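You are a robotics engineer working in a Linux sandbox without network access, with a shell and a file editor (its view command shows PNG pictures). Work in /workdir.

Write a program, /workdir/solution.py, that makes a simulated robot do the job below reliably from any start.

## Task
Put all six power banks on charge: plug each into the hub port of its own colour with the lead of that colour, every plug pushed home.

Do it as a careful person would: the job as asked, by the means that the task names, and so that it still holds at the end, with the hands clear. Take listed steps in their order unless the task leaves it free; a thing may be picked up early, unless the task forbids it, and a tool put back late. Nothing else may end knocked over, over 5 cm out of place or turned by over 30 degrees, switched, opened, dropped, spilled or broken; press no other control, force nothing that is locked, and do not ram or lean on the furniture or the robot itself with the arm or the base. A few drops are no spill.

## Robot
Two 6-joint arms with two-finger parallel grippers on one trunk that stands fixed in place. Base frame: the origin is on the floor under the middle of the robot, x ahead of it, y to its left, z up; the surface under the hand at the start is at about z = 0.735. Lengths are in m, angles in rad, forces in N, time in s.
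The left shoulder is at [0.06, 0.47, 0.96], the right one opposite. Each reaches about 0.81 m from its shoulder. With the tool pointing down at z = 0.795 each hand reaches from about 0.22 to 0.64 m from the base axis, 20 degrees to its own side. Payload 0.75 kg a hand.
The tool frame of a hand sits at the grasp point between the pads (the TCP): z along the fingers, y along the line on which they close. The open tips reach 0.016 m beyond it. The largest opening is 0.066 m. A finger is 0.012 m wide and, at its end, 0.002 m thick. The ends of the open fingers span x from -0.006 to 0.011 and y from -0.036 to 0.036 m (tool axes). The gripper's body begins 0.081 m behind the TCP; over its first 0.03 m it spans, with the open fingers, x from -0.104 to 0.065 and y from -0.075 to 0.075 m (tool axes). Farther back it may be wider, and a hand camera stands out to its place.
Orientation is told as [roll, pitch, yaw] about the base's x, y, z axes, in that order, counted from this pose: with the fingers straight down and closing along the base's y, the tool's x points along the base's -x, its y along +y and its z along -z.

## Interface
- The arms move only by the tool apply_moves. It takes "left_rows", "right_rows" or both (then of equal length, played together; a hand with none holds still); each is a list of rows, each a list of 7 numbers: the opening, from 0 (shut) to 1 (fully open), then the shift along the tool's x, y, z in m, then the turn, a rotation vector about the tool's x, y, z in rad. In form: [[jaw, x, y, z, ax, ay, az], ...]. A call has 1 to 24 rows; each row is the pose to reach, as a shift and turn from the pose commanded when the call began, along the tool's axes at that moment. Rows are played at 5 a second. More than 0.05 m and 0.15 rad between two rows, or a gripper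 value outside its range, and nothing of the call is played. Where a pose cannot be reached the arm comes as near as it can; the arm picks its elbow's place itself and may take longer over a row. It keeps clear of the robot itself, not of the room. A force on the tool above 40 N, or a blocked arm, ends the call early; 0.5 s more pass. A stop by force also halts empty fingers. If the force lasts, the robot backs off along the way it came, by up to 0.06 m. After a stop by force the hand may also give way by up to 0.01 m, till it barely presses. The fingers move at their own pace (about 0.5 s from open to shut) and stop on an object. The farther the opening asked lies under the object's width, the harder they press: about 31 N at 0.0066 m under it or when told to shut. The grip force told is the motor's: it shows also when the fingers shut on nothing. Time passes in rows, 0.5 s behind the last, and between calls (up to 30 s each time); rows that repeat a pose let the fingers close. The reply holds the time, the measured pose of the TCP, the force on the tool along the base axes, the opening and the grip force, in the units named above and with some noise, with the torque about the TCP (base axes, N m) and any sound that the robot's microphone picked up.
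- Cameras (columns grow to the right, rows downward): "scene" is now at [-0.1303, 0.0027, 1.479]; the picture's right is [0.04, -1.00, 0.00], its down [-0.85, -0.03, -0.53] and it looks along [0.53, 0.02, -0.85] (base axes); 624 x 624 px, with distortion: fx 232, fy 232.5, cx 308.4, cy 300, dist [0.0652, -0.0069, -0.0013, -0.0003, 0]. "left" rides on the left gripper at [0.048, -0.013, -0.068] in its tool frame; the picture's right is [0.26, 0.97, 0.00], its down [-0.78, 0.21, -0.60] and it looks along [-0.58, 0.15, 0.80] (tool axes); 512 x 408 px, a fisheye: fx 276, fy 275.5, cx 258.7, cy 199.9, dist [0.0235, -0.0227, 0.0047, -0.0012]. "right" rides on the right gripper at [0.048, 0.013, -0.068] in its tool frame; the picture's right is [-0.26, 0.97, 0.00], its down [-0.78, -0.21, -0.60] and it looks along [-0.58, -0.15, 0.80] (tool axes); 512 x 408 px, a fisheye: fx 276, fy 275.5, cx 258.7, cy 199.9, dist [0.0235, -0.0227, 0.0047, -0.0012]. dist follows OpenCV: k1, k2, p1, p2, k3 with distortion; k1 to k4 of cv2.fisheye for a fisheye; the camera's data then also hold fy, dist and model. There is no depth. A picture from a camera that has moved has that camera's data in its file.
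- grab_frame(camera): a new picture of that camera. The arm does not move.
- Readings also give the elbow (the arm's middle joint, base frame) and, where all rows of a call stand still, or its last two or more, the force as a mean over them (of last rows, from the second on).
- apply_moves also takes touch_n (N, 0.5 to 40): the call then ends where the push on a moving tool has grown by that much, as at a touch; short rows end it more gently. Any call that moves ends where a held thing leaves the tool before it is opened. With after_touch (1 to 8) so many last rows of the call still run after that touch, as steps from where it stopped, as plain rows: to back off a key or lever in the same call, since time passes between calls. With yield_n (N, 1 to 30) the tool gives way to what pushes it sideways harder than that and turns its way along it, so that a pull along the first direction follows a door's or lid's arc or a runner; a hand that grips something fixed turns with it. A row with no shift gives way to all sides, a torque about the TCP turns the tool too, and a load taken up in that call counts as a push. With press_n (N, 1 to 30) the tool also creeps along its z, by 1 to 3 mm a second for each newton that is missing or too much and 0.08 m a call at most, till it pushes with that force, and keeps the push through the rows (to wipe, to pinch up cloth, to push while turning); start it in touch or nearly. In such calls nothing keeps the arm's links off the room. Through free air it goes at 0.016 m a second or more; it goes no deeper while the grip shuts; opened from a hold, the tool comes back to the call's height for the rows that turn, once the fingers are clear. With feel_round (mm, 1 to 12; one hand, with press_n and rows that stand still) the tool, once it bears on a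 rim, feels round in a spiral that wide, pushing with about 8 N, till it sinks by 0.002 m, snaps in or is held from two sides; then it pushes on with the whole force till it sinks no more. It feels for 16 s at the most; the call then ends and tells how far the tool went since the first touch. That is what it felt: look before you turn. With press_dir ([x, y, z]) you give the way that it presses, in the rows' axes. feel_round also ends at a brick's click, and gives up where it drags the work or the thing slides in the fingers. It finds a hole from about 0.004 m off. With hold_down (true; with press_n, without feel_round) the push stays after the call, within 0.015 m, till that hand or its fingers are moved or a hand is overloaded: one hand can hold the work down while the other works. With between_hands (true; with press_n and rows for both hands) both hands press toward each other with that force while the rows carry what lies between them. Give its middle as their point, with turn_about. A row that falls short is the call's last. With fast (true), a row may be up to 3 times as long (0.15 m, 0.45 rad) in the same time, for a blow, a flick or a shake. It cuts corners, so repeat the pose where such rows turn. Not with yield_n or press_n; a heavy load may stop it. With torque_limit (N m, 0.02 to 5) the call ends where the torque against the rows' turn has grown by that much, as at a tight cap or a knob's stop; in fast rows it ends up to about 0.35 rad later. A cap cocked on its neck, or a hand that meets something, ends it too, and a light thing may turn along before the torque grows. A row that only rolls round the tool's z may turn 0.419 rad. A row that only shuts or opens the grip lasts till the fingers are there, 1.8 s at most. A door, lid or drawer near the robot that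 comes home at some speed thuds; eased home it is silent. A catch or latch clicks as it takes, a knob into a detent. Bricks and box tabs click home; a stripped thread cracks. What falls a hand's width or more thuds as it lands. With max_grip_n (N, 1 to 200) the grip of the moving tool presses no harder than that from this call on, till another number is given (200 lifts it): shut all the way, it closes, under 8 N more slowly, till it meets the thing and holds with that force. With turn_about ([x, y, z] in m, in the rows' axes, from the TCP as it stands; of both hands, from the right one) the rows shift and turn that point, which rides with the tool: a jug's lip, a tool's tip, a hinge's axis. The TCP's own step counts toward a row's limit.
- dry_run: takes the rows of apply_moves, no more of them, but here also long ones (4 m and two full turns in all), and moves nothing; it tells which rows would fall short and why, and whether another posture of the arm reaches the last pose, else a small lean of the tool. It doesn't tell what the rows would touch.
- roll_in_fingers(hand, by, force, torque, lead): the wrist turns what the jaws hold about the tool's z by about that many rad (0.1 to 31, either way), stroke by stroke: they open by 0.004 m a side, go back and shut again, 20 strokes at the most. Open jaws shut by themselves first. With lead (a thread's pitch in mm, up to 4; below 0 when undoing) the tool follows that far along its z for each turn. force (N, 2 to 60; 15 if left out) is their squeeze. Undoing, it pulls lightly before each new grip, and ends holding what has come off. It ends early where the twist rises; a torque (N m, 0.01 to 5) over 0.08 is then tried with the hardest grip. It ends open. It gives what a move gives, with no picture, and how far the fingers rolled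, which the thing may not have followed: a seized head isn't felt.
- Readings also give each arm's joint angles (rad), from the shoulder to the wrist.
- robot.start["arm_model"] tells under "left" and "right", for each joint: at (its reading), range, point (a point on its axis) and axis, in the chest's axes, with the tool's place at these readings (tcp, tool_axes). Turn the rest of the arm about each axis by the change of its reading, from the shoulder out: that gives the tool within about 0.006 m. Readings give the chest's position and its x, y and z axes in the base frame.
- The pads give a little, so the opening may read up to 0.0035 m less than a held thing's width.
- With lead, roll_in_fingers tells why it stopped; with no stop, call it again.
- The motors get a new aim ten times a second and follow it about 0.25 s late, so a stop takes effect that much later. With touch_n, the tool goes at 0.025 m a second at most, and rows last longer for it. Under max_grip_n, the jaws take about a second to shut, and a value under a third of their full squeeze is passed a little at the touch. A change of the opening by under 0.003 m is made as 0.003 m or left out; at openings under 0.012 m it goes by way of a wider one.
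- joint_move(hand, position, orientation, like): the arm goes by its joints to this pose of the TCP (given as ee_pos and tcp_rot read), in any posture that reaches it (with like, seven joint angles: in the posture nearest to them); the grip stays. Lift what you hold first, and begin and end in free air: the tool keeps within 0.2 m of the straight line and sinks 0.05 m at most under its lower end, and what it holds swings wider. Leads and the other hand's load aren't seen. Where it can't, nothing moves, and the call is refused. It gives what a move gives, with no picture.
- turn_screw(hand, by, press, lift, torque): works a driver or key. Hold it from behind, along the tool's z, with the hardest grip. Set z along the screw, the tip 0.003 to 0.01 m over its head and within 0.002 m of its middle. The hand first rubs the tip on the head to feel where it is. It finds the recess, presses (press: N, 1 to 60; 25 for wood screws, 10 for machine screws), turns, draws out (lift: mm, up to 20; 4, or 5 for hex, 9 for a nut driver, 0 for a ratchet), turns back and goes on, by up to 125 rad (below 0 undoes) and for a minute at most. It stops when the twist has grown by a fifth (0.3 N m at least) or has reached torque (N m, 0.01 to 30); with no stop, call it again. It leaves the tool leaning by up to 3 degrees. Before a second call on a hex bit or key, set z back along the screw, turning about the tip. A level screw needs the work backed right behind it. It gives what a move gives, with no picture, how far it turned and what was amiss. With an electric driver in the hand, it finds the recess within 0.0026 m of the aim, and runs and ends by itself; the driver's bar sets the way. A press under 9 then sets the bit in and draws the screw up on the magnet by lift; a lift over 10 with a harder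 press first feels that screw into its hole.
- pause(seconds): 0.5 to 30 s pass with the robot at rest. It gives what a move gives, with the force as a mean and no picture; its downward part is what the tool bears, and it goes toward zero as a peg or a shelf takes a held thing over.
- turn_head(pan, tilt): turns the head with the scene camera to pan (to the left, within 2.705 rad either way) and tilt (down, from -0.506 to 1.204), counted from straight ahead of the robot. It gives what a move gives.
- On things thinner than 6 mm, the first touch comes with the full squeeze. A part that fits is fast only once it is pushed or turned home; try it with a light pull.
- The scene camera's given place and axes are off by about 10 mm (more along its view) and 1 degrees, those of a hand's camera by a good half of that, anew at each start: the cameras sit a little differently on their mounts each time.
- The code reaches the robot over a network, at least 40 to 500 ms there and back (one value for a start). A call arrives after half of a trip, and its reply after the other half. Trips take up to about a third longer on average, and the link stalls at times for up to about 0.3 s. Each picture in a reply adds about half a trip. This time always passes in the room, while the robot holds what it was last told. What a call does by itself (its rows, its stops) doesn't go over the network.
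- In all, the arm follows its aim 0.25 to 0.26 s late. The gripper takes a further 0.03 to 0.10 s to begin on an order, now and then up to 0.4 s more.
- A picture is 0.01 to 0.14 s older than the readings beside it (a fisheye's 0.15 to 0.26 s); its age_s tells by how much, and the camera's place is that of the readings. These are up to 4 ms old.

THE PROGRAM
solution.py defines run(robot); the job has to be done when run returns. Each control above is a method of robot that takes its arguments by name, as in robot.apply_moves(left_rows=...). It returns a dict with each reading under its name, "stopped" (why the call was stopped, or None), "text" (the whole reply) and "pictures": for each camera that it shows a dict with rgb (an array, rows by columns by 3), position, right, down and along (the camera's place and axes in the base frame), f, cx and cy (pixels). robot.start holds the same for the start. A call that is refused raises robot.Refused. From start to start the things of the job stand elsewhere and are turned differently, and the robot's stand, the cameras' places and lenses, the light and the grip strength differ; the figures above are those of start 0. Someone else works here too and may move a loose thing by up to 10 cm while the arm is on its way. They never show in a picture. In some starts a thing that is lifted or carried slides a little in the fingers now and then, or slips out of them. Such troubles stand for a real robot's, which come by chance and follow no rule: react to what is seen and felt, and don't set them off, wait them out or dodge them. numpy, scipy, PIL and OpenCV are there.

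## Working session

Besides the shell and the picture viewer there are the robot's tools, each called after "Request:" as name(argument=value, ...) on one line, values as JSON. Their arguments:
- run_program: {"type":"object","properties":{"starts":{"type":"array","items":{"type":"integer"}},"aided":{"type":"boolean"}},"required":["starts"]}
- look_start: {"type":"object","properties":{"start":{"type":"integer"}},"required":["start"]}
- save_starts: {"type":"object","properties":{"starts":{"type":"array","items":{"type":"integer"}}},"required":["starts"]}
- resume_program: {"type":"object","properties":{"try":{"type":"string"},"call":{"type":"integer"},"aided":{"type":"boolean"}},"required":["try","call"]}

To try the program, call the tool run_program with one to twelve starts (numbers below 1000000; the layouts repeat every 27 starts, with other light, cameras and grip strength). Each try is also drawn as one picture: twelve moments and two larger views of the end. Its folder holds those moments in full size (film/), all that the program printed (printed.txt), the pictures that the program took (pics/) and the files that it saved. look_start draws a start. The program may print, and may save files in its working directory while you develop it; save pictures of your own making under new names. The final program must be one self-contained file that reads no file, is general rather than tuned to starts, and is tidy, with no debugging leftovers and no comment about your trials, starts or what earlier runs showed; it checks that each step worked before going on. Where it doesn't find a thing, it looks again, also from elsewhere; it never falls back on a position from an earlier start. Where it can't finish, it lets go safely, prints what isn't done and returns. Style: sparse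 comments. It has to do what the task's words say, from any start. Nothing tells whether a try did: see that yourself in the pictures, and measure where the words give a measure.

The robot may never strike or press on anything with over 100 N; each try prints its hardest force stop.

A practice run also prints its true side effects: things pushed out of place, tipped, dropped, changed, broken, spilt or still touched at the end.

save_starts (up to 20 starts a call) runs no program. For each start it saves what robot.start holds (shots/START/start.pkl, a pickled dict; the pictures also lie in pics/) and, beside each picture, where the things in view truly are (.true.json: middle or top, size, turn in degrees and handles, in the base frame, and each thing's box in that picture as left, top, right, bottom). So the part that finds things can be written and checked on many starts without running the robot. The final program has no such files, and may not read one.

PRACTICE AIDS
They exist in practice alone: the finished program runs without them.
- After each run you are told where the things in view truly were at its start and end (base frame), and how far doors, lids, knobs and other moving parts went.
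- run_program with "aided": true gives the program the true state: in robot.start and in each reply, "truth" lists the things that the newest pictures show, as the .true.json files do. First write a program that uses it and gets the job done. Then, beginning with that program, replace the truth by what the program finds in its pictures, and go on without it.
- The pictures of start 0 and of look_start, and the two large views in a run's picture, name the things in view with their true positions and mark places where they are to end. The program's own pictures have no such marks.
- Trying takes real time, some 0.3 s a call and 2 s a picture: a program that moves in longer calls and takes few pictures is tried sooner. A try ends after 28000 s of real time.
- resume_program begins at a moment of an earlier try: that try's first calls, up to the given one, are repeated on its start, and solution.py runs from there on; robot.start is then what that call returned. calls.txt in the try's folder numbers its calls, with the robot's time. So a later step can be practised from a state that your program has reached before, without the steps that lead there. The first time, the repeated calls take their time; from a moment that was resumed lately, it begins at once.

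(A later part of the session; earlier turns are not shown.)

```bash
cd /workdir; ls; wc -l src/*.py; cat src/a_base.py src/b_fit.py src/b_hand.py
```

```text
an1.py
an10.py
an11.py
an12.py
an2.py
an3.py
an4.py
an5.py
an6.py
an7.py
an8.py
an9.py
ba0.py
ba1.py
ba2.py
ba3.py
ba4.py
build.py
cam.py
colstat.py
dev.py
ed.py
edge0.py
exp1.py
exp2.py
exp3.py
exp4.py
exp5.py
exp6.py
fing0.py
fing1.py
fing2.py
kin.py
lay.py
lib0.py
lint.py
mont.py
pics
plat.py
runs
shots
solution.py
src
start0
summ.py
t_cord.py
t_cord2.py
t_f.py
t_hold.py
t_hub.py
t_mask.py
t_ov.py
t_ov2.py
t_ov3.py
t_ov4.py
t_ov5.py
t_pl.py
t_plan.py
t_port.py
t_port2.py
t_post.py
t_st.py
tmp
v1.py
w0.py
xlib.py
  173 src/a_base.py
  137 src/b_fit.py
   64 src/b_hand.py
   88 src/c_station.py
  106 src/c_tplug.py
   51 src/c_ucord.py
  184 src/d_arm.py
   40 src/e_room.py
  178 src/f_plan.py
  639 src/g_job.py
    8 src/h_run.py
 1668 total
"""Puts six power banks on charge: each lead's wide plug into the hub, its narrow plug into the bank."""
from collections import Counter, namedtuple

import cv2
import numpy as np
from scipy.ndimage import gaussian_filter1d, map_coordinates
from scipy.spatial.transform import Rotation

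MM = 0.001
DEG = np.pi / 180
TABLE = 0.735
COLOURS = ("red", "yellow", "green", "blue", "pink", "white")
WHITE = 5
DOWN = np.diag([-1.0, 1.0, -1.0])
EX, EY, EZ = np.eye(3)


# ---------------------------------------------------------------- geometry

def pose(p=(0, 0, 0), R=None):
    T = np.eye(4)
    T[:3, 3] = p
    if R is not None:
        T[:3, :3] = R
    return T


def rot(v):
    return cv2.Rodrigues(np.array(v, float))[0]


def rotvec(R):
    return Rotation.from_matrix(R[:3, :3]).as_rotvec()


def inv(T):
    return pose(-T[:3, :3].T @ T[:3, 3], T[:3, :3].T)


def put(T, X):
    return np.asarray(X, float) @ T[:3, :3].T + T[:3, 3]


def twist(x):
    return pose(x[:3], rot(x[3:6]))


def untwist(T):
    return np.r_[T[:3, 3], rotvec(T)]


def flat(x, y, z, yaw):
    return pose((x, y, z), rot((0, 0, yaw)))


def heading(T):
    return np.arctan2(T[1, 0], T[0, 0])


def corners(lo, hi):
    return np.array([(x, y, z) for x in (lo[0], hi[0]) for y in (lo[1], hi[1]) for z in (lo[2], hi[2])])


def wrap(a):
    return (a + np.pi) % (2 * np.pi) - np.pi


def norm(v):
    return float(np.linalg.norm(v))


def ramp(v, lo, hi):
    return np.clip((v - lo) / (hi - lo), 0, 1)


# ---------------------------------------------------------------- pictures

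class Picture:
    def __init__(self, data):
        self.rgb = np.asarray(data["rgb"]).astype(np.float32)
        self.h, self.w = self.rgb.shape[:2]
        self.f = np.array([data["f"], data.get("fy", data["f"])])
        self.c = np.array([data["cx"], data["cy"]])
        self.k = np.r_[np.asarray(data.get("dist", ()), float), np.zeros(5)][:5]
        self.fisheye = data.get("model") == "fisheye"
        u, _, v = np.linalg.svd(np.array([data["right"], data["down"], data["along"]], float).T)
        self.told = pose(data["position"], u @ v)
        self.cam = self.told
        self.hidden = np.zeros((self.h, self.w), bool)
        self._maps = None

    def project(self, X):
        """Pixels of points given in the camera's axes."""
        k = self.k
        if self.fisheye:
            r = np.hypot(X[..., 0], X[..., 1]) + 1e-12
            t = np.arctan2(r, X[..., 2])
            s = np.minimum(t * t, 2.0)
            xy = X[..., :2] * (t * (1 + s * (k[0] + s * (k[1] + s * (k[2] + s * k[3])))) / r)[..., None]
        else:
            z = np.maximum(X[..., 2], 1e-3)
            a, b = X[..., 0] / z, X[..., 1] / z
            s = np.minimum(a * a + b * b, 5.0)
            g = 1 + s * (k[0] + s * (k[1] + s * k[4]))
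            xy = np.stack([a * g + 2 * k[2] * a * b + k[3] * (s + 2 * a * a),
                           b * g + k[2] * (s + 2 * b * b) + 2 * k[3] * a * b], -1)
        return xy * self.f + self.c

    def rays(self, uv):
        """Directions in the base frame that the pixels of a fisheye look along."""
        xy = (np.asarray(uv, float) - self.c) / self.f
        r = np.linalg.norm(xy, axis=-1, keepdims=True) + 1e-12
        t, k = r, self.k
        for _ in range(5):
            s = t * t
            t = r / (1 + s * (k[0] + s * (k[1] + s * (k[2] + s * k[3]))))
        return np.concatenate([xy / r * np.sin(t), np.cos(t)], -1) @ self.cam[:3, :3].T

    def pixels(self, X):
        return self.project(put(inv(self.cam), X))

    def inside(self, uv, margin=2):
        ok = (uv > margin).all(-1) & (uv[..., 0] < self.w - 1 - margin) & (uv[..., 1] < self.h - 1 - margin)
        if self.fisheye:
            ok &= np.linalg.norm(uv - self.c, axis=-1) < 0.555 * self.w - margin
        return ok

    def lookup(self, image, uv):
        u = np.clip(np.rint(uv[..., 0]).astype(int), 0, self.w - 1)
        v = np.clip(np.rint(uv[..., 1]).astype(int), 0, self.h - 1)
        return image[..., v, u]

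    def outline(self, corners, grow=0):
        """The pixels that a convex body covers."""
        t = np.linspace(0, 1, 9)[:, None, None, None]
        P = put(inv(self.cam), (corners[:, None] * t + corners[None] * (1 - t)).reshape(-1, 3))
        mask = np.zeros((self.h, self.w), np.uint8)
        P = P[P[:, 2] > 0.002]
        if len(P):
            cv2.fillConvexPoly(mask, cv2.convexHull(np.rint(8 * self.project(P)).astype(np.int32)), 1, shift=3)
        return cv2.dilate(mask, cv2.getStructuringElement(cv2.MORPH_ELLIPSE, (2 * grow + 1,) * 2)) > 0

    def sees(self, uv, margin=2):
        return self.inside(uv, margin) & ~self.lookup(self.hidden, uv)

    @property
    def maps(self):
        """How much each pixel looks like each colour, judged against the table's wood."""
        if self._maps is None:
            rgb = cv2.GaussianBlur(self.rgb, (0, 0), 0.7)
            log = np.log(rgb + 8)
            a, b = log[..., 0] - log[..., 1], log[..., 2] - log[..., 1]
            wood = (a > 0.02) & (a < 0.3) & (b < -0.08) & (b > -0.4) & (rgb[..., 1] > 110)
            if wood.sum() > 200:
                wood &= rgb[..., 1] >= np.percentile(rgb[..., 1][wood], 40)
                a0, b0, blue = np.median(a[wood]), np.median(b[wood]), np.median(rgb[..., 2][wood])
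            else:
                a0, b0, blue = 0.14, -0.21, 150.0
            a, b = a - a0, b - b0
            hue, strength = np.degrees(np.arctan2(b, a)), np.hypot(a, b)
            lit = ramp(rgb.max(-1), 35, 55)
            maps = [ramp(abs((hue - mid + 180) % 360 - 180), half + 8, half) * ramp(strength, lo, 1.6 * lo) * lit
                    for mid, half, lo in ((3, 14, 0.3), (-90, 20, 0.28), (-155, 20, 0.25), (123, 17, 0.36), (48, 18, 0.2))]
            maps.append(ramp(b, -0.45 * b0, -0.75 * b0) * ramp(strength, 0.5, 0.4) * ramp(a, 0.08, 0.02)
                        * ramp(rgb[..., 2], 0.7 * blue, 0.95 * blue))
            self._maps = np.array(maps, np.float32)
        return self._maps

    def from_above(self, image, xs, ys, z):
        """The image as it falls on a level plane; rows follow x and columns y."""
        X, Y = np.meshgrid(xs, ys, indexing="ij")
        uv = self.pixels(np.stack([X, Y, np.full_like(X, z)], -1)).astype(np.float32)
        return cv2.remap(image, uv[..., 0], uv[..., 1], cv2.INTER_LINEAR), self.sees(uv)


# ---------------------------------------------------------------- fitting models to pictures

class Edges:
    """Points on a model's edges: place, way along, way out, and the colour mix that drops outward (zero: any)."""

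    def __init__(self):
        self.rows = []

    def add(self, a, b, count, out, tint=(0, 0, 0), group=0, part=0):
        a, b = np.asarray(a, float), np.asarray(b, float)
        rows = np.tile([*a, *((b - a) / norm(b - a)), *out, *tint, group, part], (count, 1))
        rows[:, :3] += np.outer((np.arange(count) + 0.5) / count, b - a)
        self.rows.append(rows)

    def add_box(self, eye, lo, hi, radius, spacing, tint, group, part=0, lit=False):
        """The outline of a box with rounded edges; if `lit`, only its top face shows the tint."""
        lo, hi = np.add(lo, radius), np.subtract(hi, radius)
        for k, along in enumerate(np.eye(3)):
            i, j = (k + 1) % 3, (k + 2) % 3
            for a, b in ((-1, -1), (-1, 1), (1, -1), (1, 1)):
                p, corner = lo.copy(), np.zeros(3)
                p[i], p[j], corner[i], corner[j] = (hi if a > 0 else lo)[i], (hi if b > 0 else lo)[j], a, b
                ray = eye - p
                facing = corner * ray > radius
                out = np.zeros(3)
                out[i], out[j] = -ray[j], ray[i]
                out /= norm(out)
                ends, count = np.array([p, p + (hi[k] - lo[k]) * along]), max(2, round((hi[k] - lo[k]) / spacing))
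                if facing.sum() == 1:
                    out *= np.sign(out @ corner)
                    if not lit or facing[2] and corner[2] > 0:
                        self.add(*ends + radius * out, count, out, tint, group, part)
                    elif abs(out) @ (~facing * (hi - lo)) > 0.003:
                        self.add(*ends + radius * out, count, out, (0, 0, 0), group, part)
                elif lit and facing.sum() == 2 and corner[2] > 0:
                    self.add(*ends + radius * corner / 2 ** 0.5, count, -out * np.sign(out[2]), tint, group, part)

    def array(self):
        return np.vstack([np.zeros((0, 14))] + self.rows)


def find_edges(pic, uv, normal, tint, reach):
    s = np.arange(-reach - 2, reach + 2.01, 0.5)
    q = (uv[:, None] + s[None, :, None] * normal[:, None]).astype(np.float32)
    slope = -2 * gaussian_filter1d(cv2.remap(pic.rgb, q[..., 0], q[..., 1], cv2.INTER_CUBIC), 1.3, axis=1, order=1, mode="nearest")
    f = np.where(tint.any(1)[:, None], (slope * tint[:, None]).sum(-1), np.linalg.norm(slope, axis=-1) / 1.5)
    a, b, c = f[:, 3:-5], f[:, 4:-4], f[:, 5:-3]
    rank = np.where((b >= a) & (b > c), np.maximum(b, 0) ** 0.7 * np.exp(-0.6 * (s[4:-4] / reach) ** 2), 0)
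    i, k = np.arange(len(uv)), rank.argmax(1)
    a, b, c = a[i, k], b[i, k], c[i, k]
    found = rank[i, k] > 0
    return s[k + 4] + found * 0.25 * (a - c) / np.minimum(a - 2 * b + c, -1e-6), found * ramp(b, 2.0, 8.0)


class Fit:
    """Moves a model from the pose X, by a twist about `pivot` with the spread `sigma`, till its edges lie on the pictures'.

    views: (picture, camera pose, function giving the visible edges for the model's pose in the camera).
    slack: (part, direction, spread) for parts that may shift by themselves.  Each group of edges may grow a little.
    """

    def __init__(self, views, X, pivot, sigma, reaches, start=None, slack=(), groups=0, grow=0.3):
        n = 6 + len(slack)
        sigma = np.r_[sigma, [s[2] for s in slack], [grow] * groups]
        x = np.zeros(len(sigma))
        if start is not None:
            x[:6] = untwist(inv(pivot) @ start @ inv(X) @ pivot)
        placed = lambda x: pivot @ twist(x) @ inv(pivot) @ X
        self.share, self.count = 0.0, 0
        self.good, self.used = np.zeros(0, bool), np.zeros((0, 14))
        for reach in reaches:
            J, r, w, used = [], [], [], []
            for pic, cam, edges_of in views:
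                M = inv(cam) @ placed(x)
                E = edges_of(M)
                ways = np.array([np.outer(E[:, 13] == part, way) for part, way, _ in slack]).reshape(len(slack), len(E), 3)
                P = put(M, E[:, :3] + np.tensordot(x[6:n], ways, 1))
                seen = pic.sees(pic.project(P), 3)
                if not seen.any():
                    continue
                E, P, ways = E[seen], P[seen], ways[:, seen]
                uv = pic.project(P)
                D = np.stack([(pic.project(P + 1e-5 * e) - uv) / 1e-5 for e in np.eye(3)], -1)
                t = np.einsum("nij,nj->ni", D, E[:, 3:6] @ M[:3, :3].T)
                normal = t[:, ::-1] * (1, -1) / np.linalg.norm(t, axis=1, keepdims=True)
                g = np.einsum("ni,nij->nj", normal, D)
                side = np.where((g * (E[:, 6:9] @ M[:3, :3].T)).sum(1) < 0, -1.0, 1.0)[:, None]
                normal, g = normal * side, g * side
                grown = E[:, 12:13] == np.arange(1, groups + 1)
                shift, weight = find_edges(pic, uv + normal * (grown @ x[n:])[:, None], normal, E[:, 9:12], reach)
                F = inv(cam) @ pivot
                arm = P - put(F, x[:3])
                J.append(np.hstack([g @ F[:3, :3], np.cross(arm, g) @ F[:3, :3], np.einsum("knj,nj->nk", ways, g @ M[:3, :3]), grown]))
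                r.append(shift), w.append(weight), used.append(E)
            if not J:
                break
            J, r, w, self.used = np.vstack(J), np.concatenate(r), np.concatenate(w), np.vstack(used)
            step, scale = np.zeros(len(x)), max(0.3 * reach, 0.4)
            for k in range(8):
                W = w / (1 + ((r - J @ step) / (scale * (1 + 3 * 0.4 ** k))) ** 2) ** 2 / (1.5 * scale) ** 2
                H = J.T @ (W[:, None] * J) + np.diag(sigma ** -2.0)
                step = np.linalg.solve(H, J.T @ (W * r) - x / sigma ** 2)
            x = x + step
            self.left = r - J @ step
            self.good = (abs(self.left) < 0.8) & (w > 0.3)
            self.count, self.share = int(self.good.sum()), float(self.good.mean())
        self.x, self.pose = x, placed(x)
        self.slack, self.merit = x[6:n], self.count - 0.5 * (len(self.good) - self.count) - 0.5 * norm(x / sigma) ** 2


def twists(x):
    T = np.tile(np.eye(4), (len(x), 1, 1))
    T[:, :3, :3], T[:, :3, 3] = Rotation.from_rotvec(x[:, 3:]).as_matrix(), x[:, :3]
    return T


def search(score, X, pivot, sigma, stages, tries=1200):
    """The pose near X that scores best: a seeded random search that narrows in stages."""
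    rng = np.random.default_rng(1)
    x = rng.normal(size=(4 * tries, 6)) * sigma
    x[0] = 0
    for k, stage in enumerate(stages):
        T = pivot @ twists(x) @ (inv(pivot) @ X)
        value = score(T, stage) - 0.002 * ((x / sigma) ** 2).sum(1)
        top = np.argsort(-value)[:tries // 20]
        best = T[top[0]], value[top[0]]
        elite = x[top]
        jitter = (elite[rng.integers(len(top), size=tries)] - elite[rng.integers(len(top), size=tries)]) * rng.uniform(0, 0.7, (tries, 1))
        x = elite[(len(top) * rng.random(tries) ** 2).astype(int)] + jitter + rng.normal(size=(tries, 6)) * sigma * 0.2 * 0.7 ** k
        x[:len(top)] = elite
    return best


def put_all(T, X):
    return np.einsum("kij,nj->kni", T[:, :3, :3], X, optimize=True) + T[:, None, :3, 3]


# ---------------------------------------------------------------- the fingers as their own camera sees them

TIP = 0.016


def finger_corner(width, side, which, z):
    """A point at height z on a long edge of a finger, in the tool's axes."""
    d = TIP - z
    x = -0.0049 - 0.36 * d if which.startswith("front") else 0.0049 + 0.2 * d
    out = 0.0017 + 0.443 * d if which.endswith("out") else 0.1 * d
    return np.array([x, side * (width / 2 + out), z])


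def finger_edges(width, M):
    E, dark = Edges(), (-0.33, -0.33, -0.33)
    for side in (1, -1):
        at = lambda which, z: finger_corner(width, side, which, z)
        if side * inv(M)[1, 3] < width / 2 - 0.003:
            E.add(at("front", 0.014), at("front", -0.035), 25, -EX, dark, 1)
            E.add(at("front", TIP) + 0.0015 * EX, at("back", TIP) - 0.0015 * EX, 8, EZ, dark, 1)
        E.add(at("back out", 0.014), at("back out", -0.022), 20, (1, side, 0), dark, 1)
    return E.array()


def finger_shadow(pic, mount, width, grow, sides=(1, -1)):
    """The pixels that the fingers cover."""
    mask = np.zeros((pic.h, pic.w), np.uint8)
    profile = ((-0.02, -0.026), (0.013, -0.026), (0.02, -0.033), (0.024, -0.042), (0.023, -0.05), (0.016, -0.06), (-0.033, -0.062))
    for side in sides:
        blade = [finger_corner(width, side, w, z) for w in ("front", "back", "back out", "front out") for z in (TIP, -0.03)]
        root = [(x, side * (width / 2 + out), z) for x, z in profile for out in (0.1 * (TIP - z), 0.028)]
        for corners in (np.array(blade), np.array(root)):
            t = np.linspace(0, 1, 21)[:, None, None, None]
            P = put(inv(mount), (corners[:, None] * t + corners[None] * (1 - t)).reshape(-1, 3))
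            shown = (P[:, 2] > 0.002) & (np.linalg.norm(P, axis=1) > 0.03)
            outline = cv2.convexHull(np.rint(8 * pic.project(P[shown])).astype(np.int32))
            cv2.fillConvexPoly(mask, outline, 1, shift=3)
    return cv2.dilate(mask, cv2.getStructuringElement(cv2.MORPH_ELLIPSE, (2 * grow + 1,) * 2)) > 0


def fit_mount(shots, told):
    """The camera's true pose in the tool's axes, from pictures of the fingers at several openings."""
    probes = []
    for pic, width in shots:
        dark = ramp(pic.rgb.max(-1), 110, 80).astype(np.float32)
        within, beside = [], []
        for side in (1, -1):
            for z in (0.014, 0.01, 0.005, 0, -0.008, -0.016, -0.024):
                f, b, c = (finger_corner(width, side, w, z) for w in ("front", "back", "back out"))
                within += [f + 0.001 * EX, b, 0.9 * c + 0.1 * b]
                beside += [f - (0.002, side * 0.002, 0), c + (0.002, side * 0.003, 0)]
            beside += [(x, side * width / 2, 0.0205) for x in (-0.005, 0, 0.005)]
        probes.append((pic, {k: cv2.GaussianBlur(dark, (0, 0), k) for k in (8, 4, 2)}, np.array(within), np.array(beside)))

    def score(T, k):
        return sum(pic.lookup(dark[k], pic.project(put_all(T, a))).mean(1) - pic.lookup(dark[k], pic.project(put_all(T, b))).mean(1)
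                   for pic, dark, a, b in probes)

    sigma = np.r_[[0.009] * 3, [0.011] * 3]
    rough, _ = search(score, inv(told), pose(), sigma, (8, 8, 4, 4, 2, 2), 600)
    views = [(pic, pose(), lambda M, w=width: finger_edges(w, M)) for pic, width in shots]
    return Fit(views, inv(told), pose(), sigma, (8, 5, 3, 2, 1.5), start=rough, groups=1, grow=0.2)
```

```bash
cd /workdir; cat src/g_job.py
```

```text
# ---------------------------------------------------------------- the job

KEYS = [(colour, kind) for colour in range(6) for kind in (WIDE, NARROW)]
STIFFNESS = np.array([72, 240, 225, 58, 124, 10.0])
FORCES = (1.5, 4, 7, 9.5, 12, 14, 16, 18, 20, 22)
SLIPS = [(0, 0, 0), (0.004, 0, 0), (-0.004, 0, 0), (0, 0.003, 0), (0, -0.003, 0), (0, -0.006, 0), (0, 0, 0.2), (0, 0, -0.2), (0, 0, 0.45), (0, 0, -0.45)]
Sighting = namedtuple("Sighting", "pose rank crowd")


def plug_outline(pic, X, kind, pad=0.0, grow=0):
    half = BODY[kind] / 2 + pad
    return pic.outline(put(X, corners((-BODY[kind][0] - BOOT[0] - pad, -half[1], -half[2]), (BLADE[kind][0] + pad, half[1], half[2]))), grow)


def crowding(pic, key, X, back):
    """How much of the room that the fingers need is taken by cords or plugs."""
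    colour, kind = key
    x, half = -back * BODY[kind][0], BODY[kind][1] / 2
    beside = lattice((x - 0.009, half + 0.001, -0.002), (x + 0.009, half + 0.011, -0.002), 0.001)
    uv = pic.pixels(put(X, np.r_[beside, beside * (1, -1, 1)]))
    shown = pic.sees(uv) & ~pic.lookup(plug_outline(pic, X, kind, grow=2), uv)
    return float((pic.lookup(pic.maps, uv).max(0)[shown] > 0.5).sum() / max(shown.sum(), 100))


def level_hold(hold, kind):
    """The pads centre a plug and set it square; only its place between them and its pitch are free."""
    back = pose(-0.7 * BODY[kind][0] * EX)
    T = hold @ back
    ahead = T[:3, 0] * (1, 0, 1) / norm(T[[0, 2], 0])
    side = np.sign(T[1, 1]) * EY
    return pose(T[:3, 3] * (1, 0, 1), np.c_[ahead, side, np.cross(ahead, side)]) @ inv(back)


class Job:
    def __init__(self, robot):
        self.robot, self.arms = robot, [Arm(robot, "left"), Arm(robot, "right")]
        self.station, self.edge, self.bank_shift, self.gripped = None, 0.28, np.zeros(6), None
        self.seen, self.fresh, self.guess, self.hint, self.last = {}, set(), {}, {}, None
        self.offered, self.home = set(), set()
        self.tries, self.fails, self.pushes, self.tugs = Counter(), Counter(), Counter(), Counter()

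    def room(self, but=None):
        return Room(self.station, (self.home | self.offered) - {but}, self.edge)

    # ------------------------------------------------------------ getting about

    def rest_pose(self, arm):
        return upright((0.36, 0.5 * arm.side, 1.05))

    def travel(self, arm, goal, width, but=None):
        for other in self.arms:
            if other is not arm and norm(gap(other.tool, self.rest_pose(other))[:3]) > 0.05:
                self.go(other, self.rest_pose(other), FULL)
        self.go(arm, goal, width, but)

    def go(self, arm, goal, width, but=None):
        way = free_way(arm, goal, max(width, arm.width), self.room(but))
        if way is None:
            raise Snag("found no way for the hand")
        if arm.tool[2, 3] < TABLE + 0.11 and len(way) > 1:
            arm.move(way.pop(0), rest=0)
        arm.move(*way, jaw=width, step=0.04)

    def recover(self):
        """Lets go of what is held, low over the table if it can, and brings the hands clear."""
        for arm in self.arms:
            for step in (self.let_go, self.rise):
                try:
                    step(arm)
                except (Snag, self.robot.Refused):
                    pass

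    def let_go(self, arm):
        if arm.jaw > 0:
            return
        try:
            over = put(inv(self.station), put(arm.tool, TIP * EZ))
            if arm.width > 0.005 and (over[0] < -0.035 or abs(over[1]) > 0.22):
                arm.move(moved(arm.tool, min(0, 0.012 - over[2]) * EZ), step=0.01)
        finally:
            arm.open_to(arm.width + 0.01)

    def rise(self, arm):
        if arm.tool[2, 3] < TABLE + 0.14:
            arm.move(arm.tool @ pose(-0.03 * EZ))
            arm.move(eased(arm, arm.tool, 0.15))
        if arm.adrift:
            arm.swing(self.rest_pose(arm))

    # ------------------------------------------------------------ setting up

    def calibrate(self, arm):
        """Finds where the hand's camera sits, from pictures of the fingers."""
        for x, y, tilt in ((0.40, 0.40, 0), (0.40, 0.52, 0.2), (0.46, 0.46, 0.6)):
            arm.move(upright((x, y * arm.side, 0.96), 0, tilt))
            shots = []
            for width in (0.036, FULL):
                arm.open_to(width)
                shots.append((arm.look(), arm.width))
            fit = fit_mount(shots, inv(arm.read) @ shots[-1][0].told)
            log('mount', arm.hand, show(inv(fit.pose)), '%.2f' % fit.share)  #D
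            if fit.share > 0.8:
                arm.mount = inv(fit.pose)
                return arm.move(self.rest_pose(arm))
        raise Snag("could not find the fingers in their camera's picture")

    def fit_station(self, pic, S, pivot, sigma, rough):
        start = station_search(pic, S, pivot, sigma)[0] if rough else None
        views = [(pic, pic.cam, lambda M: station_edges(M, self.bank_shift, self.home))]
        return Fit(views, S, pivot, sigma, (8, 5, 3, 2, 1.5), start=start, groups=15, grow=0.4, slack=[(1 + k, EY, 0.0008) for k in range(6)])

    def find_station(self):
        """Finds the hub and the table's edge, and squares each arm's readings with the hub."""
        scene = Picture(self.robot.grab_frame(camera="scene")["pictures"]["scene"])
        score, rough = station_from_afar(scene)
        if score < 0.4:
            raise Snag("did not find the hub")
        self.station, views = rough, []
        for arm in self.arms:
            for x, y, z in ((-0.03, 0.15, 0.13), (-0.06, 0.17, 0.16), (-0.05, 0.12, 0.14)):
                self.travel(arm, eased(arm, upright(put(rough, (x, y * arm.side, z)), heading(rough), 0.5), 0), FULL)
                pic = shot(arm, 'station')
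                fit = self.fit_station(pic, rough, pose(pic.cam[:3, 3]), np.r_[0.025, 0.025, 0.015, 0.06, 0.06, 0.07], True)
                log('station', arm.hand, '%.2f %d' % (fit.share, fit.count), show(fit.pose), fit.slack * 1e3)  #D
                if fit.share > 0.75 and fit.count > 70:
                    break
            else:
                raise Snag("could not make out the hub's ports")
            self.bank_shift += fit.slack
            views.append((arm.read, inv(fit.pose) @ arm.tool))
        read, local = (np.array([view[k][:2, 3] for view in views]) for k in (0, 1))
        yaw = wrap(np.arctan2(*(read[0] - read[1])[::-1]) - np.arctan2(*(local[0] - local[1])[::-1]))
        self.station = flat(*(read.mean(0) - rot(yaw * EZ)[:2, :2] @ local.mean(0)), TABLE, yaw)
        for arm, (read, local) in zip(self.arms, views):
            T = self.station @ local
            arm.skew, arm.shift = T[:3, :3] @ read[:3, :3].T, T[:3, 3] - read[:3, 3]
        xs = np.arange(0.15, rough[0, 3] - 0.06, 0.003)
        light = np.median(scene.from_above(scene.rgb.mean(-1), xs, rough[1, 3] + np.linspace(-0.25, 0.25, 50), TABLE)[0], 1)
        dark = np.flatnonzero(light < 0.72 * light[-5:].mean())
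        self.edge = (xs[dark[-1]] if len(dark) else xs[0]) + self.station[0, 3] - rough[0, 3]
        log('S', show(self.station), 'edge %.3f' % self.edge, [(a.shift * 1e3, rotvec(a.skew) / DEG) for a in self.arms])  #D

    # ------------------------------------------------------------ finding plugs

    def hide_plugs(self, pic, S, keys, pad):
        for key in keys:
            pic.hidden |= plug_outline(pic, S @ port(key), key[1], pad)

    def hide_hub(self, pic):
        for box in HUB:
            pic.hidden |= pic.outline(put(self.station, corners(np.maximum(box[0], (-1, -1, 0.004)), box[1])))
        self.hide_plugs(pic, self.station, self.room().plugs, 0.004)

    def anchor(self, pic):
        """Corrects a picture's camera pose by the hub, where enough of the hub is in view."""
        hidden = pic.hidden.copy()
        self.hide_plugs(pic, self.station, self.room().plugs, 0.002)
        if pic.sees(pic.pixels(put(self.station, PORT_EDGES[:, :3]))).sum() > 40:
            fit = self.fit_station(pic, self.station, pose(pic.cam[:3, 3]), np.repeat((0.007, 0.03), 3), True)
            if fit.share > 0.7 and fit.count > 50:
                pic.cam = self.station @ inv(fit.pose) @ pic.cam
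                SHOTS[-1]['cam'] = pic.cam  #D
        pic.hidden = hidden

    def view(self, spot, height, tag):
        """A picture of a place on the table, from above."""
        options = [(arm, upright((spot[0] - height * np.tan(tilt) + shift, spot[1], TABLE + height), 0, tilt))
                   for tilt, shift in ((0, 0), (-0.25, 0.02), (0.25, -0.01), (0.5, -0.02)) for arm in self.arms]
        costs = [max(arm.strain([T])[0], 0.6) + 0.01 * k + 0.05 * (arm.tool[2, 3] > 1) + (clearance([T], FULL, self.room())[0] < 0.015)
                 for k, (arm, T) in enumerate(options)]
        arm, T = options[np.argmin(costs)]
        self.travel(arm, eased(arm, T, 0), FULL)
        pic = shot(arm, tag)
        self.anchor(pic)
        return pic

    def glance(self, spot, height, colours):
        """Looks at a place and notes the loose plugs of these colours."""
        pic = self.view(spot, height, 'glance')
        self.hide_hub(pic)
        for colour in colours:
            kinds = [kind for kind in (WIDE, NARROW) if (colour, kind) not in self.room().plugs]
            for at in thick_spots(pic, colour, np.add(spot[:2], (0.04, 0)), 0.2) if kinds else ():
                (score, X), kind = max(((plug_guess(pic, colour, kind, at), kind) for kind in kinds), key=lambda guess: guess[0][0])
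                key, rank = (colour, kind), score - norm(X[:3, 3] - pic.cam[:3, 3])
                log('   saw', name(key), '%.2f' % score, X[:2, 3] * 1e3, '%.0f' % (heading(X) / DEG))  #D
                self.hint[colour] = max(self.hint.get(colour, (-1,)), (rank, *at))
                if score > 0.55 and (key not in self.fresh or rank > self.seen[key].rank):
                    self.seen[key] = Sighting(X, rank, min(crowding(pic, key, X, back) for back in (0.45, 0.7)))
                    self.guess[key] = X[:2, 3]
                    self.fresh.add(key)

    def viewpoints(self):
        y, near = self.station[1, 3], max(self.edge + 0.08, 0.31)
        side = [(near, 0.2), (near, 0.42), (near + 0.14, 0.45), (near + 0.28, 0.46), (near + 0.28, 0.3), (near + 0.14, 0.28)]
        return [np.array([x, y + sign * dy]) for sign in (1, -1) for x, dy in side] + [np.array([near, y])]

    def clear_view(self, key):
        return key in self.fresh and self.seen[key].rank > 0.5

    def survey(self):
        for spot in self.viewpoints():
            colours = {key[0] for key in KEYS if key not in self.home and not self.clear_view(key)}
            own = {colour for colour in colours if (colour < 3) == (spot[1] > self.station[1, 3])}
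            if own:
                self.glance(spot, 0.17, own)

    def locate(self, keys):
        """Looks for a lead's loose plugs where the first of them should be, and then all over the table."""
        key = keys[0]
        self.fresh -= set(keys)
        self.hint.pop(key[0], None)
        guess = self.guess.get(key, put(self.station, (0, 0.3 if key[0] < 3 else -0.3, 0))[:2])
        spots = sorted(self.viewpoints(), key=lambda spot: norm(spot - guess))
        if len(keys) == 1:
            spots = [spot for spot in spots if norm(spot - (self.station @ port(mate(key)))[:2, 3]) < CORD + 0.05]
        for k, spot in enumerate([guess] + spots):
            self.glance(spot, 0.17 if k else 0.14, {key[0]})
            if self.clear_view(key) or (k >= 2 and self.fresh & set(keys)):
                break
        for key in set(keys) - self.fresh:
            self.seen.pop(key, None)

    # ------------------------------------------------------------ choosing the next step

    def loose(self, colour):
        """A lead's plugs that aren't home, the one to begin with first: the inner one, if the fingers have room at it."""
        def cost(key):
            if key not in self.seen:
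                return 1
            here, there = (put(inv(self.station) @ self.seen.get(k, self.seen[key]).pose, -0.02 * EX) for k in (key, mate(key)))
            outer = (here[1] - there[1]) * (1 if colour < 3 else -1) > 0
            return 0.12 * outer - 0.2 * (key == self.last) + self.trouble(key)
        return sorted((key for key in KEYS if key[0] == colour and key not in self.home), key=cost)

    def trouble(self, key):
        blocked = not any(grips(self.arms, key, self.seen[key].pose, self.room()))
        return 0.3 * blocked + 0.3 * ramp(self.seen[key].crowd, 0.02, 0.15) + 0.1 * self.fails[key]

    def next_lead(self):
        """A lead that is begun is finished first; then comes the lead nearest to the hub's front."""
        def cost(colour):
            keys = self.loose(colour)
            later = 0.4 * (self.tries[colour] // 5)
            if len(keys) == 1 or keys[0] == self.last:
                return later - 0.5
            if keys[0] not in self.seen:
                return later + 0.8
            x, y, _ = np.mean([put(inv(self.station) @ self.seen[key].pose, -0.02 * EX) for key in keys if key in self.seen], 0)
            return later + np.hypot(x + 0.1, y) + self.trouble(keys[0])
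        return min((colour for colour in range(6) if self.loose(colour) and self.tries[colour] < 25), key=cost, default=None)

    def taken(self, key):
        """Points on the table where other leads lie."""
        points, plugs = [np.full((1, 3), 9.0)], self.room().plugs
        for other in KEYS:
            if other in plugs and mate(other) in plugs:
                points.append(put(self.station @ port(other), lattice((-0.13 - port(other)[0, 3], -0.01, 0), (0, 0.01, 0), 0.015)))
            elif other in self.seen and other not in plugs and other != key:
                points.append(put(self.seen[other].pose, np.outer(np.arange(0.01, -0.14 if other[0] != key[0] else -0.04, -0.01), EX)))
        return np.vstack(points)

    def plan(self, key):
        X = self.seen[key].pose
        direct = plan_direct(self.arms, key, X, self.room())
        if direct and direct.cost < 1.2:
            return direct
        relay = plan_relay(self.arms, key, X, self.room(), self.taken(key))
        return relay if relay and (not direct or relay.cost + 0.3 < direct.cost) else direct

    # ------------------------------------------------------------ taking and carrying

    def pick(self, key, plan, X, on_table=True):
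        """Takes a plug and tells its pose in the tool's axes."""
        arm, (colour, kind), back = plan.arm, key, 0.7
        width = BODY[kind][1]
        above = lambda height: moved(grip_pose(X, kind, plan.tilt, plan.turned, back), height * EZ)
        wide = 0.04 if clearance([above(0.012)], 0.04, self.room(key))[0] > 0.008 else width + SPARE
        self.travel(arm, above(0.018) @ pose(-0.032 * EZ), wide, key)
        pic = shot(arm, 'mid')
        if on_table:
            self.hide_plugs(pic, self.station, self.room().plugs, 0.004)
            starts = [X] + [plug_guess(pic, colour, kind, at)[1] for at in thick_spots(pic, colour, put(X, -0.012 * EX), 0.035)]
< truncated lines 286-361 >
...und(3).tolist())  #D
        if len(line) < 8:
            raise Snag(f"could not follow the {COLOURS[colour]} cord")
        if not from_mate:
            return pics, line, 0
        guessed = round(CORD / LINK) + 1 - len(line)
        return pics, np.r_[line, line[-1] + np.outer(np.arange(1, guessed + 1), (line[-1] - line[-4]) * (1, 1, 0) / 3)][::-1], guessed

    def tug(self, key):
        """Draws a plug that can't be gripped out into the open, by its cord."""
        self.tugs[key] += 1
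        pics, line, guessed = self.find_cord(key)
        crowd = cord_crowding(pics, line) + np.random.default_rng(self.tugs[key]).random(len(line)) * min(0.3 * (self.tugs[key] - 1), 1)
        crowd[:guessed + 1] = np.inf
        plan = plan_tug(self.arms, key, line, self.room(), self.taken(key), crowd)
        if plan is None:
            raise Snag(f"found no grip on the {COLOURS[key[0]]} cord")
        arm, i, way = plan
        log('TUG', name(key), arm.hand, i, show(inv(self.station) @ way[0]), 'by', (way[-1] - way[0])[:3, 3] * 1e3)  #D
        self.travel(arm, moved(way[0], 0.03 * EZ), 0.024)
        pic, across, shifts = shot(arm, 'hover'), way[0][:3, 1], np.arange(-0.014, 0.0141, 0.001)
        shown = pic.lookup(pic.maps[key[0]], pic.pixels(line[i - 2:i + 3] + shifts[:, None, None] * across)).mean(1)
        k = (gaussian_filter1d(shown, 1.5) - 15 * abs(shifts)).argmax()
        if shown[k] < 0.4:
            raise Snag(f"the {COLOURS[key[0]]} cord is not where it was")
        way = [moved(T, shifts[k] * across) for T in way]
        arm.settle(moved(way[0], 0.015 * EZ), 0.002, 0.008, jaw=0.02)
        arm.move(way[0], step=0.005)
        arm.open_to(0)
        log('  tug shift %.0f width %.1f' % (shifts[k] * 1e3, arm.width * 1e3), gap(way[0], arm.tool)[:3] * 1e3, arm.force)  #D
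        if arm.width < 0.0008:
            raise Snag(f"missed the {COLOURS[key[0]]} cord")
        arm.move(*way[1:], step=0.006, touch_n=22)
        shot(arm, 'tugged')  #D
        self.release(arm)
        self.guess[key] = line[0, :2] + (way[-1] - way[0])[:2, 3]
        self.fails[key] = 0

    # ------------------------------------------------------------ plugging in

    def fit_hold(self, pic, arm, key, hold):
        """The plug's pose between the pads; where it doesn't fit well, a wider search shows whether it has slid."""
        X, last, hidden = arm.tool @ self.gripped, arm.tool @ hold, pic.hidden
        pic.hidden = finger_shadow(pic, arm.mount, arm.width, 0, (np.sign(arm.mount[1, 3]),))
        fit = kept = fit_plug(pic, key, X, (0.0012, 0.0003, 0.0012, 0.01, 0.05, 0.01), [last])
        if kept.share < 0.72:
            pivot = last @ pose(-0.7 * BODY[key[1]][0] * EX)
            starts = [pivot @ twist((x, 0, z, 0, pitch, 0)) @ inv(pivot) @ last for x, z, pitch in SLIPS]
            slid = fit_plug(pic, key, X, (0.004, 0.0003, 0.003, 0.01, 0.2, 0.01), starts)
            if slid.merit > kept.merit + 6:
                fit, self.gripped = slid, level_hold(inv(arm.tool) @ slid.pose, key[1])
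        pic.hidden = hidden
        self.holdinfo = 'p %d %.2f%s' % (fit.count, fit.share, ' SLID(%.2f)' % kept.share * (fit is not kept))  #D
        return inv(arm.tool) @ fit.pose if fit.share > 0.45 else hold

    def fit_port(self, pic, key, S, rough):
        """The station's pose and the port's."""
        self.hide_plugs(pic, S, self.room(key).plugs, 0.002)
        sigma, fits = np.repeat((0.008, 0.015) if rough else (0.003, 0.006), 3), []
        for spread, searched in ((1, False), (1, True), (2.5, True)):
            fits.append(self.fit_station(pic, S, S @ port(key), spread * sigma, searched))
            fit = max(fits, key=lambda fit: fit.merit)
            if fit.share > 0.7 and (searched or not rough):
                break
        self.portinfo = 's %d %.2f' % (fit.count, fit.share)  #D
        if fit.share < 0.5 or fit.count < (14 if fit.share > 0.7 else 24):
            log(self.portinfo)  #D
            raise Snag("could not make out the port")
        return fit.pose, fit.pose @ port(key) @ pose((self.bank_shift + fit.slack)[key[0]] * (key[1] == NARROW) * EY)

    def fit_seated(self, pic, key):
        """The fit of a plug in its port, and how far it stands out."""
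        hidden = pic.hidden.copy()
        self.hide_plugs(pic, self.station, [key], 0.003)
        S, P = self.fit_port(pic, key, self.station, True)
        self.follow_hub(S, key)
        others = cv2.erode((np.delete(pic.maps, [key[0], WHITE], 0).max(0) > 0.5).astype(np.uint8), np.ones((3, 3)))
        pic.hidden = hidden | (cv2.dilate(others, np.ones((7, 7))) > 0)
        fit = fit_plug(pic, key, P, (0.005, 0.0005, 0.0005, 0.02, 0.04, 0.03), [P @ pose(-t * EX) for t in (0, 0.003, 0.006)], blade=False)
        log('  seat', self.portinfo, 'p %d %.2f' % (fit.count, fit.share), show(inv(P) @ fit.pose))  #D
        return fit, -(inv(P) @ fit.pose)[0, 3]

    def follow_hub(self, S, key):
        """Shifts the station's pose toward a new sight of it; small differences are mostly the arm's own error."""
        old, new = self.station @ port(key), S @ port(key)
        T = between(old, new, 0.25 + 0.6 * ramp(norm(gap(old, new)[:2]), 0.005, 0.015))
        self.station = flat(*T[:2, 3], TABLE + port(key)[2, 3], heading(T)) @ inv(port(key))

    def sight(self, arm, key, hold, S, tag, rough=False):
        """The plug's pose in the hand, the station's pose and the port's, all from one picture."""
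        self.check_grip(arm, key)
        pic = shot(arm, tag, 1)
        hold = self.fit_hold(pic, arm, key, hold)
        pic.hidden |= plug_outline(pic, arm.tool @ hold, key[1], grow=1)
        S, P = self.fit_port(pic, key, S, rough)
        log('  %-5s' % tag, self.holdinfo, self.portinfo, 'hold', hold[:3, 3] * 1e3, '%.1f' % (np.arctan2(hold[2, 0], -hold[0, 0]) / DEG), 'tip', show(inv(P) @ arm.tool @ hold @ pose(BLADE[key[1]][0] * EX)))  #D
        return hold, S, P

    def stroke(self, arm, aim, axis):
        """Backs off and comes up to a commanded pose in one even move, so that the joints' friction repeats."""
        back = moved(aim, -STAND_OFF * axis)
        arm.play(steps(arm.aim, back, 0.01, 0.05) + [back] + steps(back, aim, 0.004, 1) + [aim])

    def line_up(self, arm, key, hold, S, P, offset):
        """Brings the tip of the blade into the mouth of the port."""
        tip = pose(BLADE[key[1]][0] * EX)
        wanted = lambda depth: P @ pose(np.r_[depth, offset]) @ inv(hold @ tip)
        arm.move(wanted(-0.006), step=0.004)
        for k in range(9):
            hold, S, P = self.sight(arm, key, hold, S, 'al%d' % k)
            miss = untwist(inv(P @ pose(np.r_[0, offset])) @ arm.tool @ hold @ tip)
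            if abs(miss[1:3]).max() < 0.0007 + 0.0001 * k and miss[0] > -0.0015 and norm(miss[3:]) < 0.05:
                return hold, S, P
            change = gap(arm.tool, wanted(0.0005 if k else -0.0005)) * (0.7 if k else 1)
            self.stroke(arm, pose(arm.aim[:3, 3] + change[:3], rot(change[3:]) @ arm.aim[:3, :3]), P[:3, 0])
        raise Snag(f"could not line up the {name(key)}")

    def push(self, arm, key, P, depth):
        """Pushes straight in, harder while nothing gives; tells whether the plug snapped home.

        Toward the hub's ends the push also bears down, which keeps the hub from sliding round.
        """
        axis, start, lag, J, snaps = P[:3, 0], arm.read, arm.lag, arm.forward(arm.q)[1], arm.snaps
        lever, bearing = start[:3, :3] @ (0.013 * EZ), 7 * ramp(abs(port(key)[1, 3]), 0.03, 0.11)
        stage, gone = 0, 0.0

        def press(force, lead):
            q = arm.solve(moved(start, (gone + lead) * axis), arm.q)[0]
            wrench = force * axis - bearing * ramp(force, 8, 16) * EZ
            aim = arm.forward(q - lag + J.T @ np.r_[wrench, np.cross(lever, wrench)] / STIFFNESS)[0]
            arm.play(steps(arm.aim, aim, 0.004, 1) + [aim] * 2)

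        while stage < len(FORCES) and arm.snaps == snaps and depth + gone < BLADE[key[1]][0] + 0.008:
            if FORCES[stage] > 10 and depth + gone < 0.002:
                break
            press(FORCES[stage], 0.0005)
            shift = put(arm.read, 0.013 * EZ) - put(start, 0.013 * EZ)
            log('   push %.1f' % FORCES[stage], shift @ P[:3, :3] * 1e3, 'F', arm.force @ P[:3, :3], *txt(arm))  #D
            stage += shift @ axis - gone < 0.0012
            gone = shift @ axis
        press(-1, 0)
        self.pushes[key] += 2 if arm.snaps > snaps else stage == len(FORCES)
        return arm.snaps > snaps

    def press_home(self, arm, key, hold, S, P):
        """Pushes till the plug snaps in, three times at most; tells whether the blade has entered."""
        depth = put(inv(P) @ arm.tool @ hold, BLADE[key[1]][0] * EX)[0]
        for _ in range(3):
            if self.push(arm, key, P, depth):
                return True
            hold, S, P = self.sight(arm, key, hold, S, 'end', True)
            depth = put(inv(P) @ arm.tool @ hold, BLADE[key[1]][0] * EX)[0]
            if depth < 0.002 or depth > BLADE[key[1]][0] - 0.001:
                break
        return depth > 0.002

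    def dock(self, arm, key, hold):
        """Puts a held plug into its port and lets go; if it won't enter, it is laid down in front of the hub."""
        hold, S, P = self.sight(arm, key, hold, self.station, 'entry', True)
        self.offered.add(key)
        self.pushes[key] = 0
        try:
            arm.move(stand_off(key, S) @ inv(hold), step=0.012)
            hold, S, P = self.sight(arm, key, hold, S, 'down', True)
            for offset in ((0, 0), (0, 0), (0, 0.0012), (0, -0.0012)):
                hold, S, P = self.line_up(arm, key, hold, S, P, np.array(offset))
                if self.press_home(arm, key, hold, S, P):
                    return self.release(arm)
                arm.move(stand_off(key, S) @ inv(hold), step=0.004)
            raise Snag(f"the {name(key)} did not go in")
        except Snag:
            if arm.width > 0.005:
                X = S @ flat(-0.06, port(key)[1, 3], BODY[key[1]][2] / 2, 0)
                arm.move(stand_off(key, S) @ inv(hold), moved(X, port(key)[2, 3] * EZ) @ inv(hold), step=0.008)
                self.lay_down(arm, key, hold, X)
            raise

    def port_plan(self, key):
        options = [(dock_effort(arm, key, usual_hold(key[1], tilt), self.room(key)) + (tilt - 0.45) ** 2, arm, tilt) for arm in self.arms for tilt in TILTS]
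        cost, arm, tilt = min(options, key=lambda option: option[0])
        return Plan(cost, arm, tilt, False, None, True)

    def inspect(self, key, arm=None):
        """Looks at a port and notes whether its plug is home; tells the plug's pose if it is only part of the way in."""
        plan, X, pushed = self.port_plan(key), None, self.pushes[key] >= 2
        for view in ([None] if arm else []) + [(0.075 - 0.03 * key[1], 0), (0.04, 0.012), (0.04, -0.012), (0.02, 0)]:
            if view:
                arm, at = plan.arm, self.station @ port(key) @ pose(view[1] * EY)
                self.travel(arm, moved(grip_pose(at, key[1], plan.tilt), view[0] * EZ), 0.04, key)
            else:
                arm.open_to(0.04)
            fit, out = self.fit_seated(shot(arm, 'seat'), key)
            if fit.share > 0.55 and fit.count > 12:
                if pushed and out < 0.0018:
                    self.home.add(key)
                    self.offered.discard(key)
                    return None
                X, pushed = fit.pose, pushed and X is None
                if not pushed:
                    break
        self.home.discard(key)
        (self.offered.discard if X is None else self.offered.add)(key)
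        self.guess[key] = put(self.station, (-0.05, port(key)[1, 3], 0))[:2]
        self.pushes[key] = min(self.pushes[key], 1)
        return X

    # ------------------------------------------------------------ the whole

    def bring(self, key, plan):
        """Takes a plug from the table to its port, or to a place on the way."""
        log('PLAN', name(key), 'cost %.2f' % plan.cost, plan.arm.hand, plan.tilt, plan.turned, 'dock' if plan.docks else show(inv(self.station) @ plan.goal), 'from', show(inv(self.station) @ self.seen[key].pose))  #D
        self.last = key
        self.fails[key] += 1
        hold = self.pick(key, plan, self.seen[key].pose)
        self.carry(key, plan, hold)
        self.fails[key] = 0
        if plan.docks:
            self.dock(plan.arm, key, hold)
            self.inspect(key, plan.arm)
        else:
            self.lay_down(plan.arm, key, hold, plan.goal)

    def step(self, colour):
        """Brings a lead a step nearer to being plugged in."""
        for key in ((colour, WIDE), (colour, NARROW)):
            X = self.inspect(key) if key in self.offered or (key in self.home and self.fails[mate(key)]) else None
            if X is not None:
                log('AGAIN', name(key))  #D
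                self.last, plan = key, self.port_plan(key)
                self.press_home(plan.arm, key, *self.sight(plan.arm, key, self.pick(key, plan, X, False), self.station, 'again', True))
                self.release(plan.arm)
                self.inspect(key, plan.arm)
                return
        if self.loose(colour):
            self.locate(self.loose(colour))
            keys = self.loose(colour)
            for key in keys:
                plan = self.plan(key) if key in self.fresh and self.fails[key] < 2 else None
                if plan:
                    return self.bring(key, plan)
            self.last = keys[self.tries[colour] % len(keys)]
            self.fails[self.last] += 1
            self.tug(self.last)

    def attempt(self, action, *args):
        try:
            action(*args)
            return True
        except (Snag, self.robot.Refused) as trouble:
            print(f"{trouble}; trying again")
            self.recover()
            return False

    def set_up(self):
        for arm in self.arms:
            arm.move(self.rest_pose(arm))
        for arm in self.arms:
            if arm.mount is None:
                self.calibrate(arm)
        self.find_station()
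        self.survey()

    def work(self):
        if not any(self.attempt(self.set_up) for _ in range(3)):
            return
        while self.next_lead() is not None:
            while (colour := self.next_lead()) is not None:
                self.tries[colour] += 1
                if self.attempt(self.step, colour):
                    log('HOME' if self.last in self.home else 'STEP', name(self.last), CALLS[0])  #D
                if sum(self.tries.values()) > len(self.home) + LIMIT[0]: return  #D
            for key in sorted(self.home):
                any(self.attempt(self.inspect, key) for _ in range(2))
            log('CHECKED', len(self.home), CALLS[0])  #D

    def finish(self):
        self.recover()
        for arm in self.arms:
            self.attempt(self.go, arm, self.rest_pose(arm), FULL)
```

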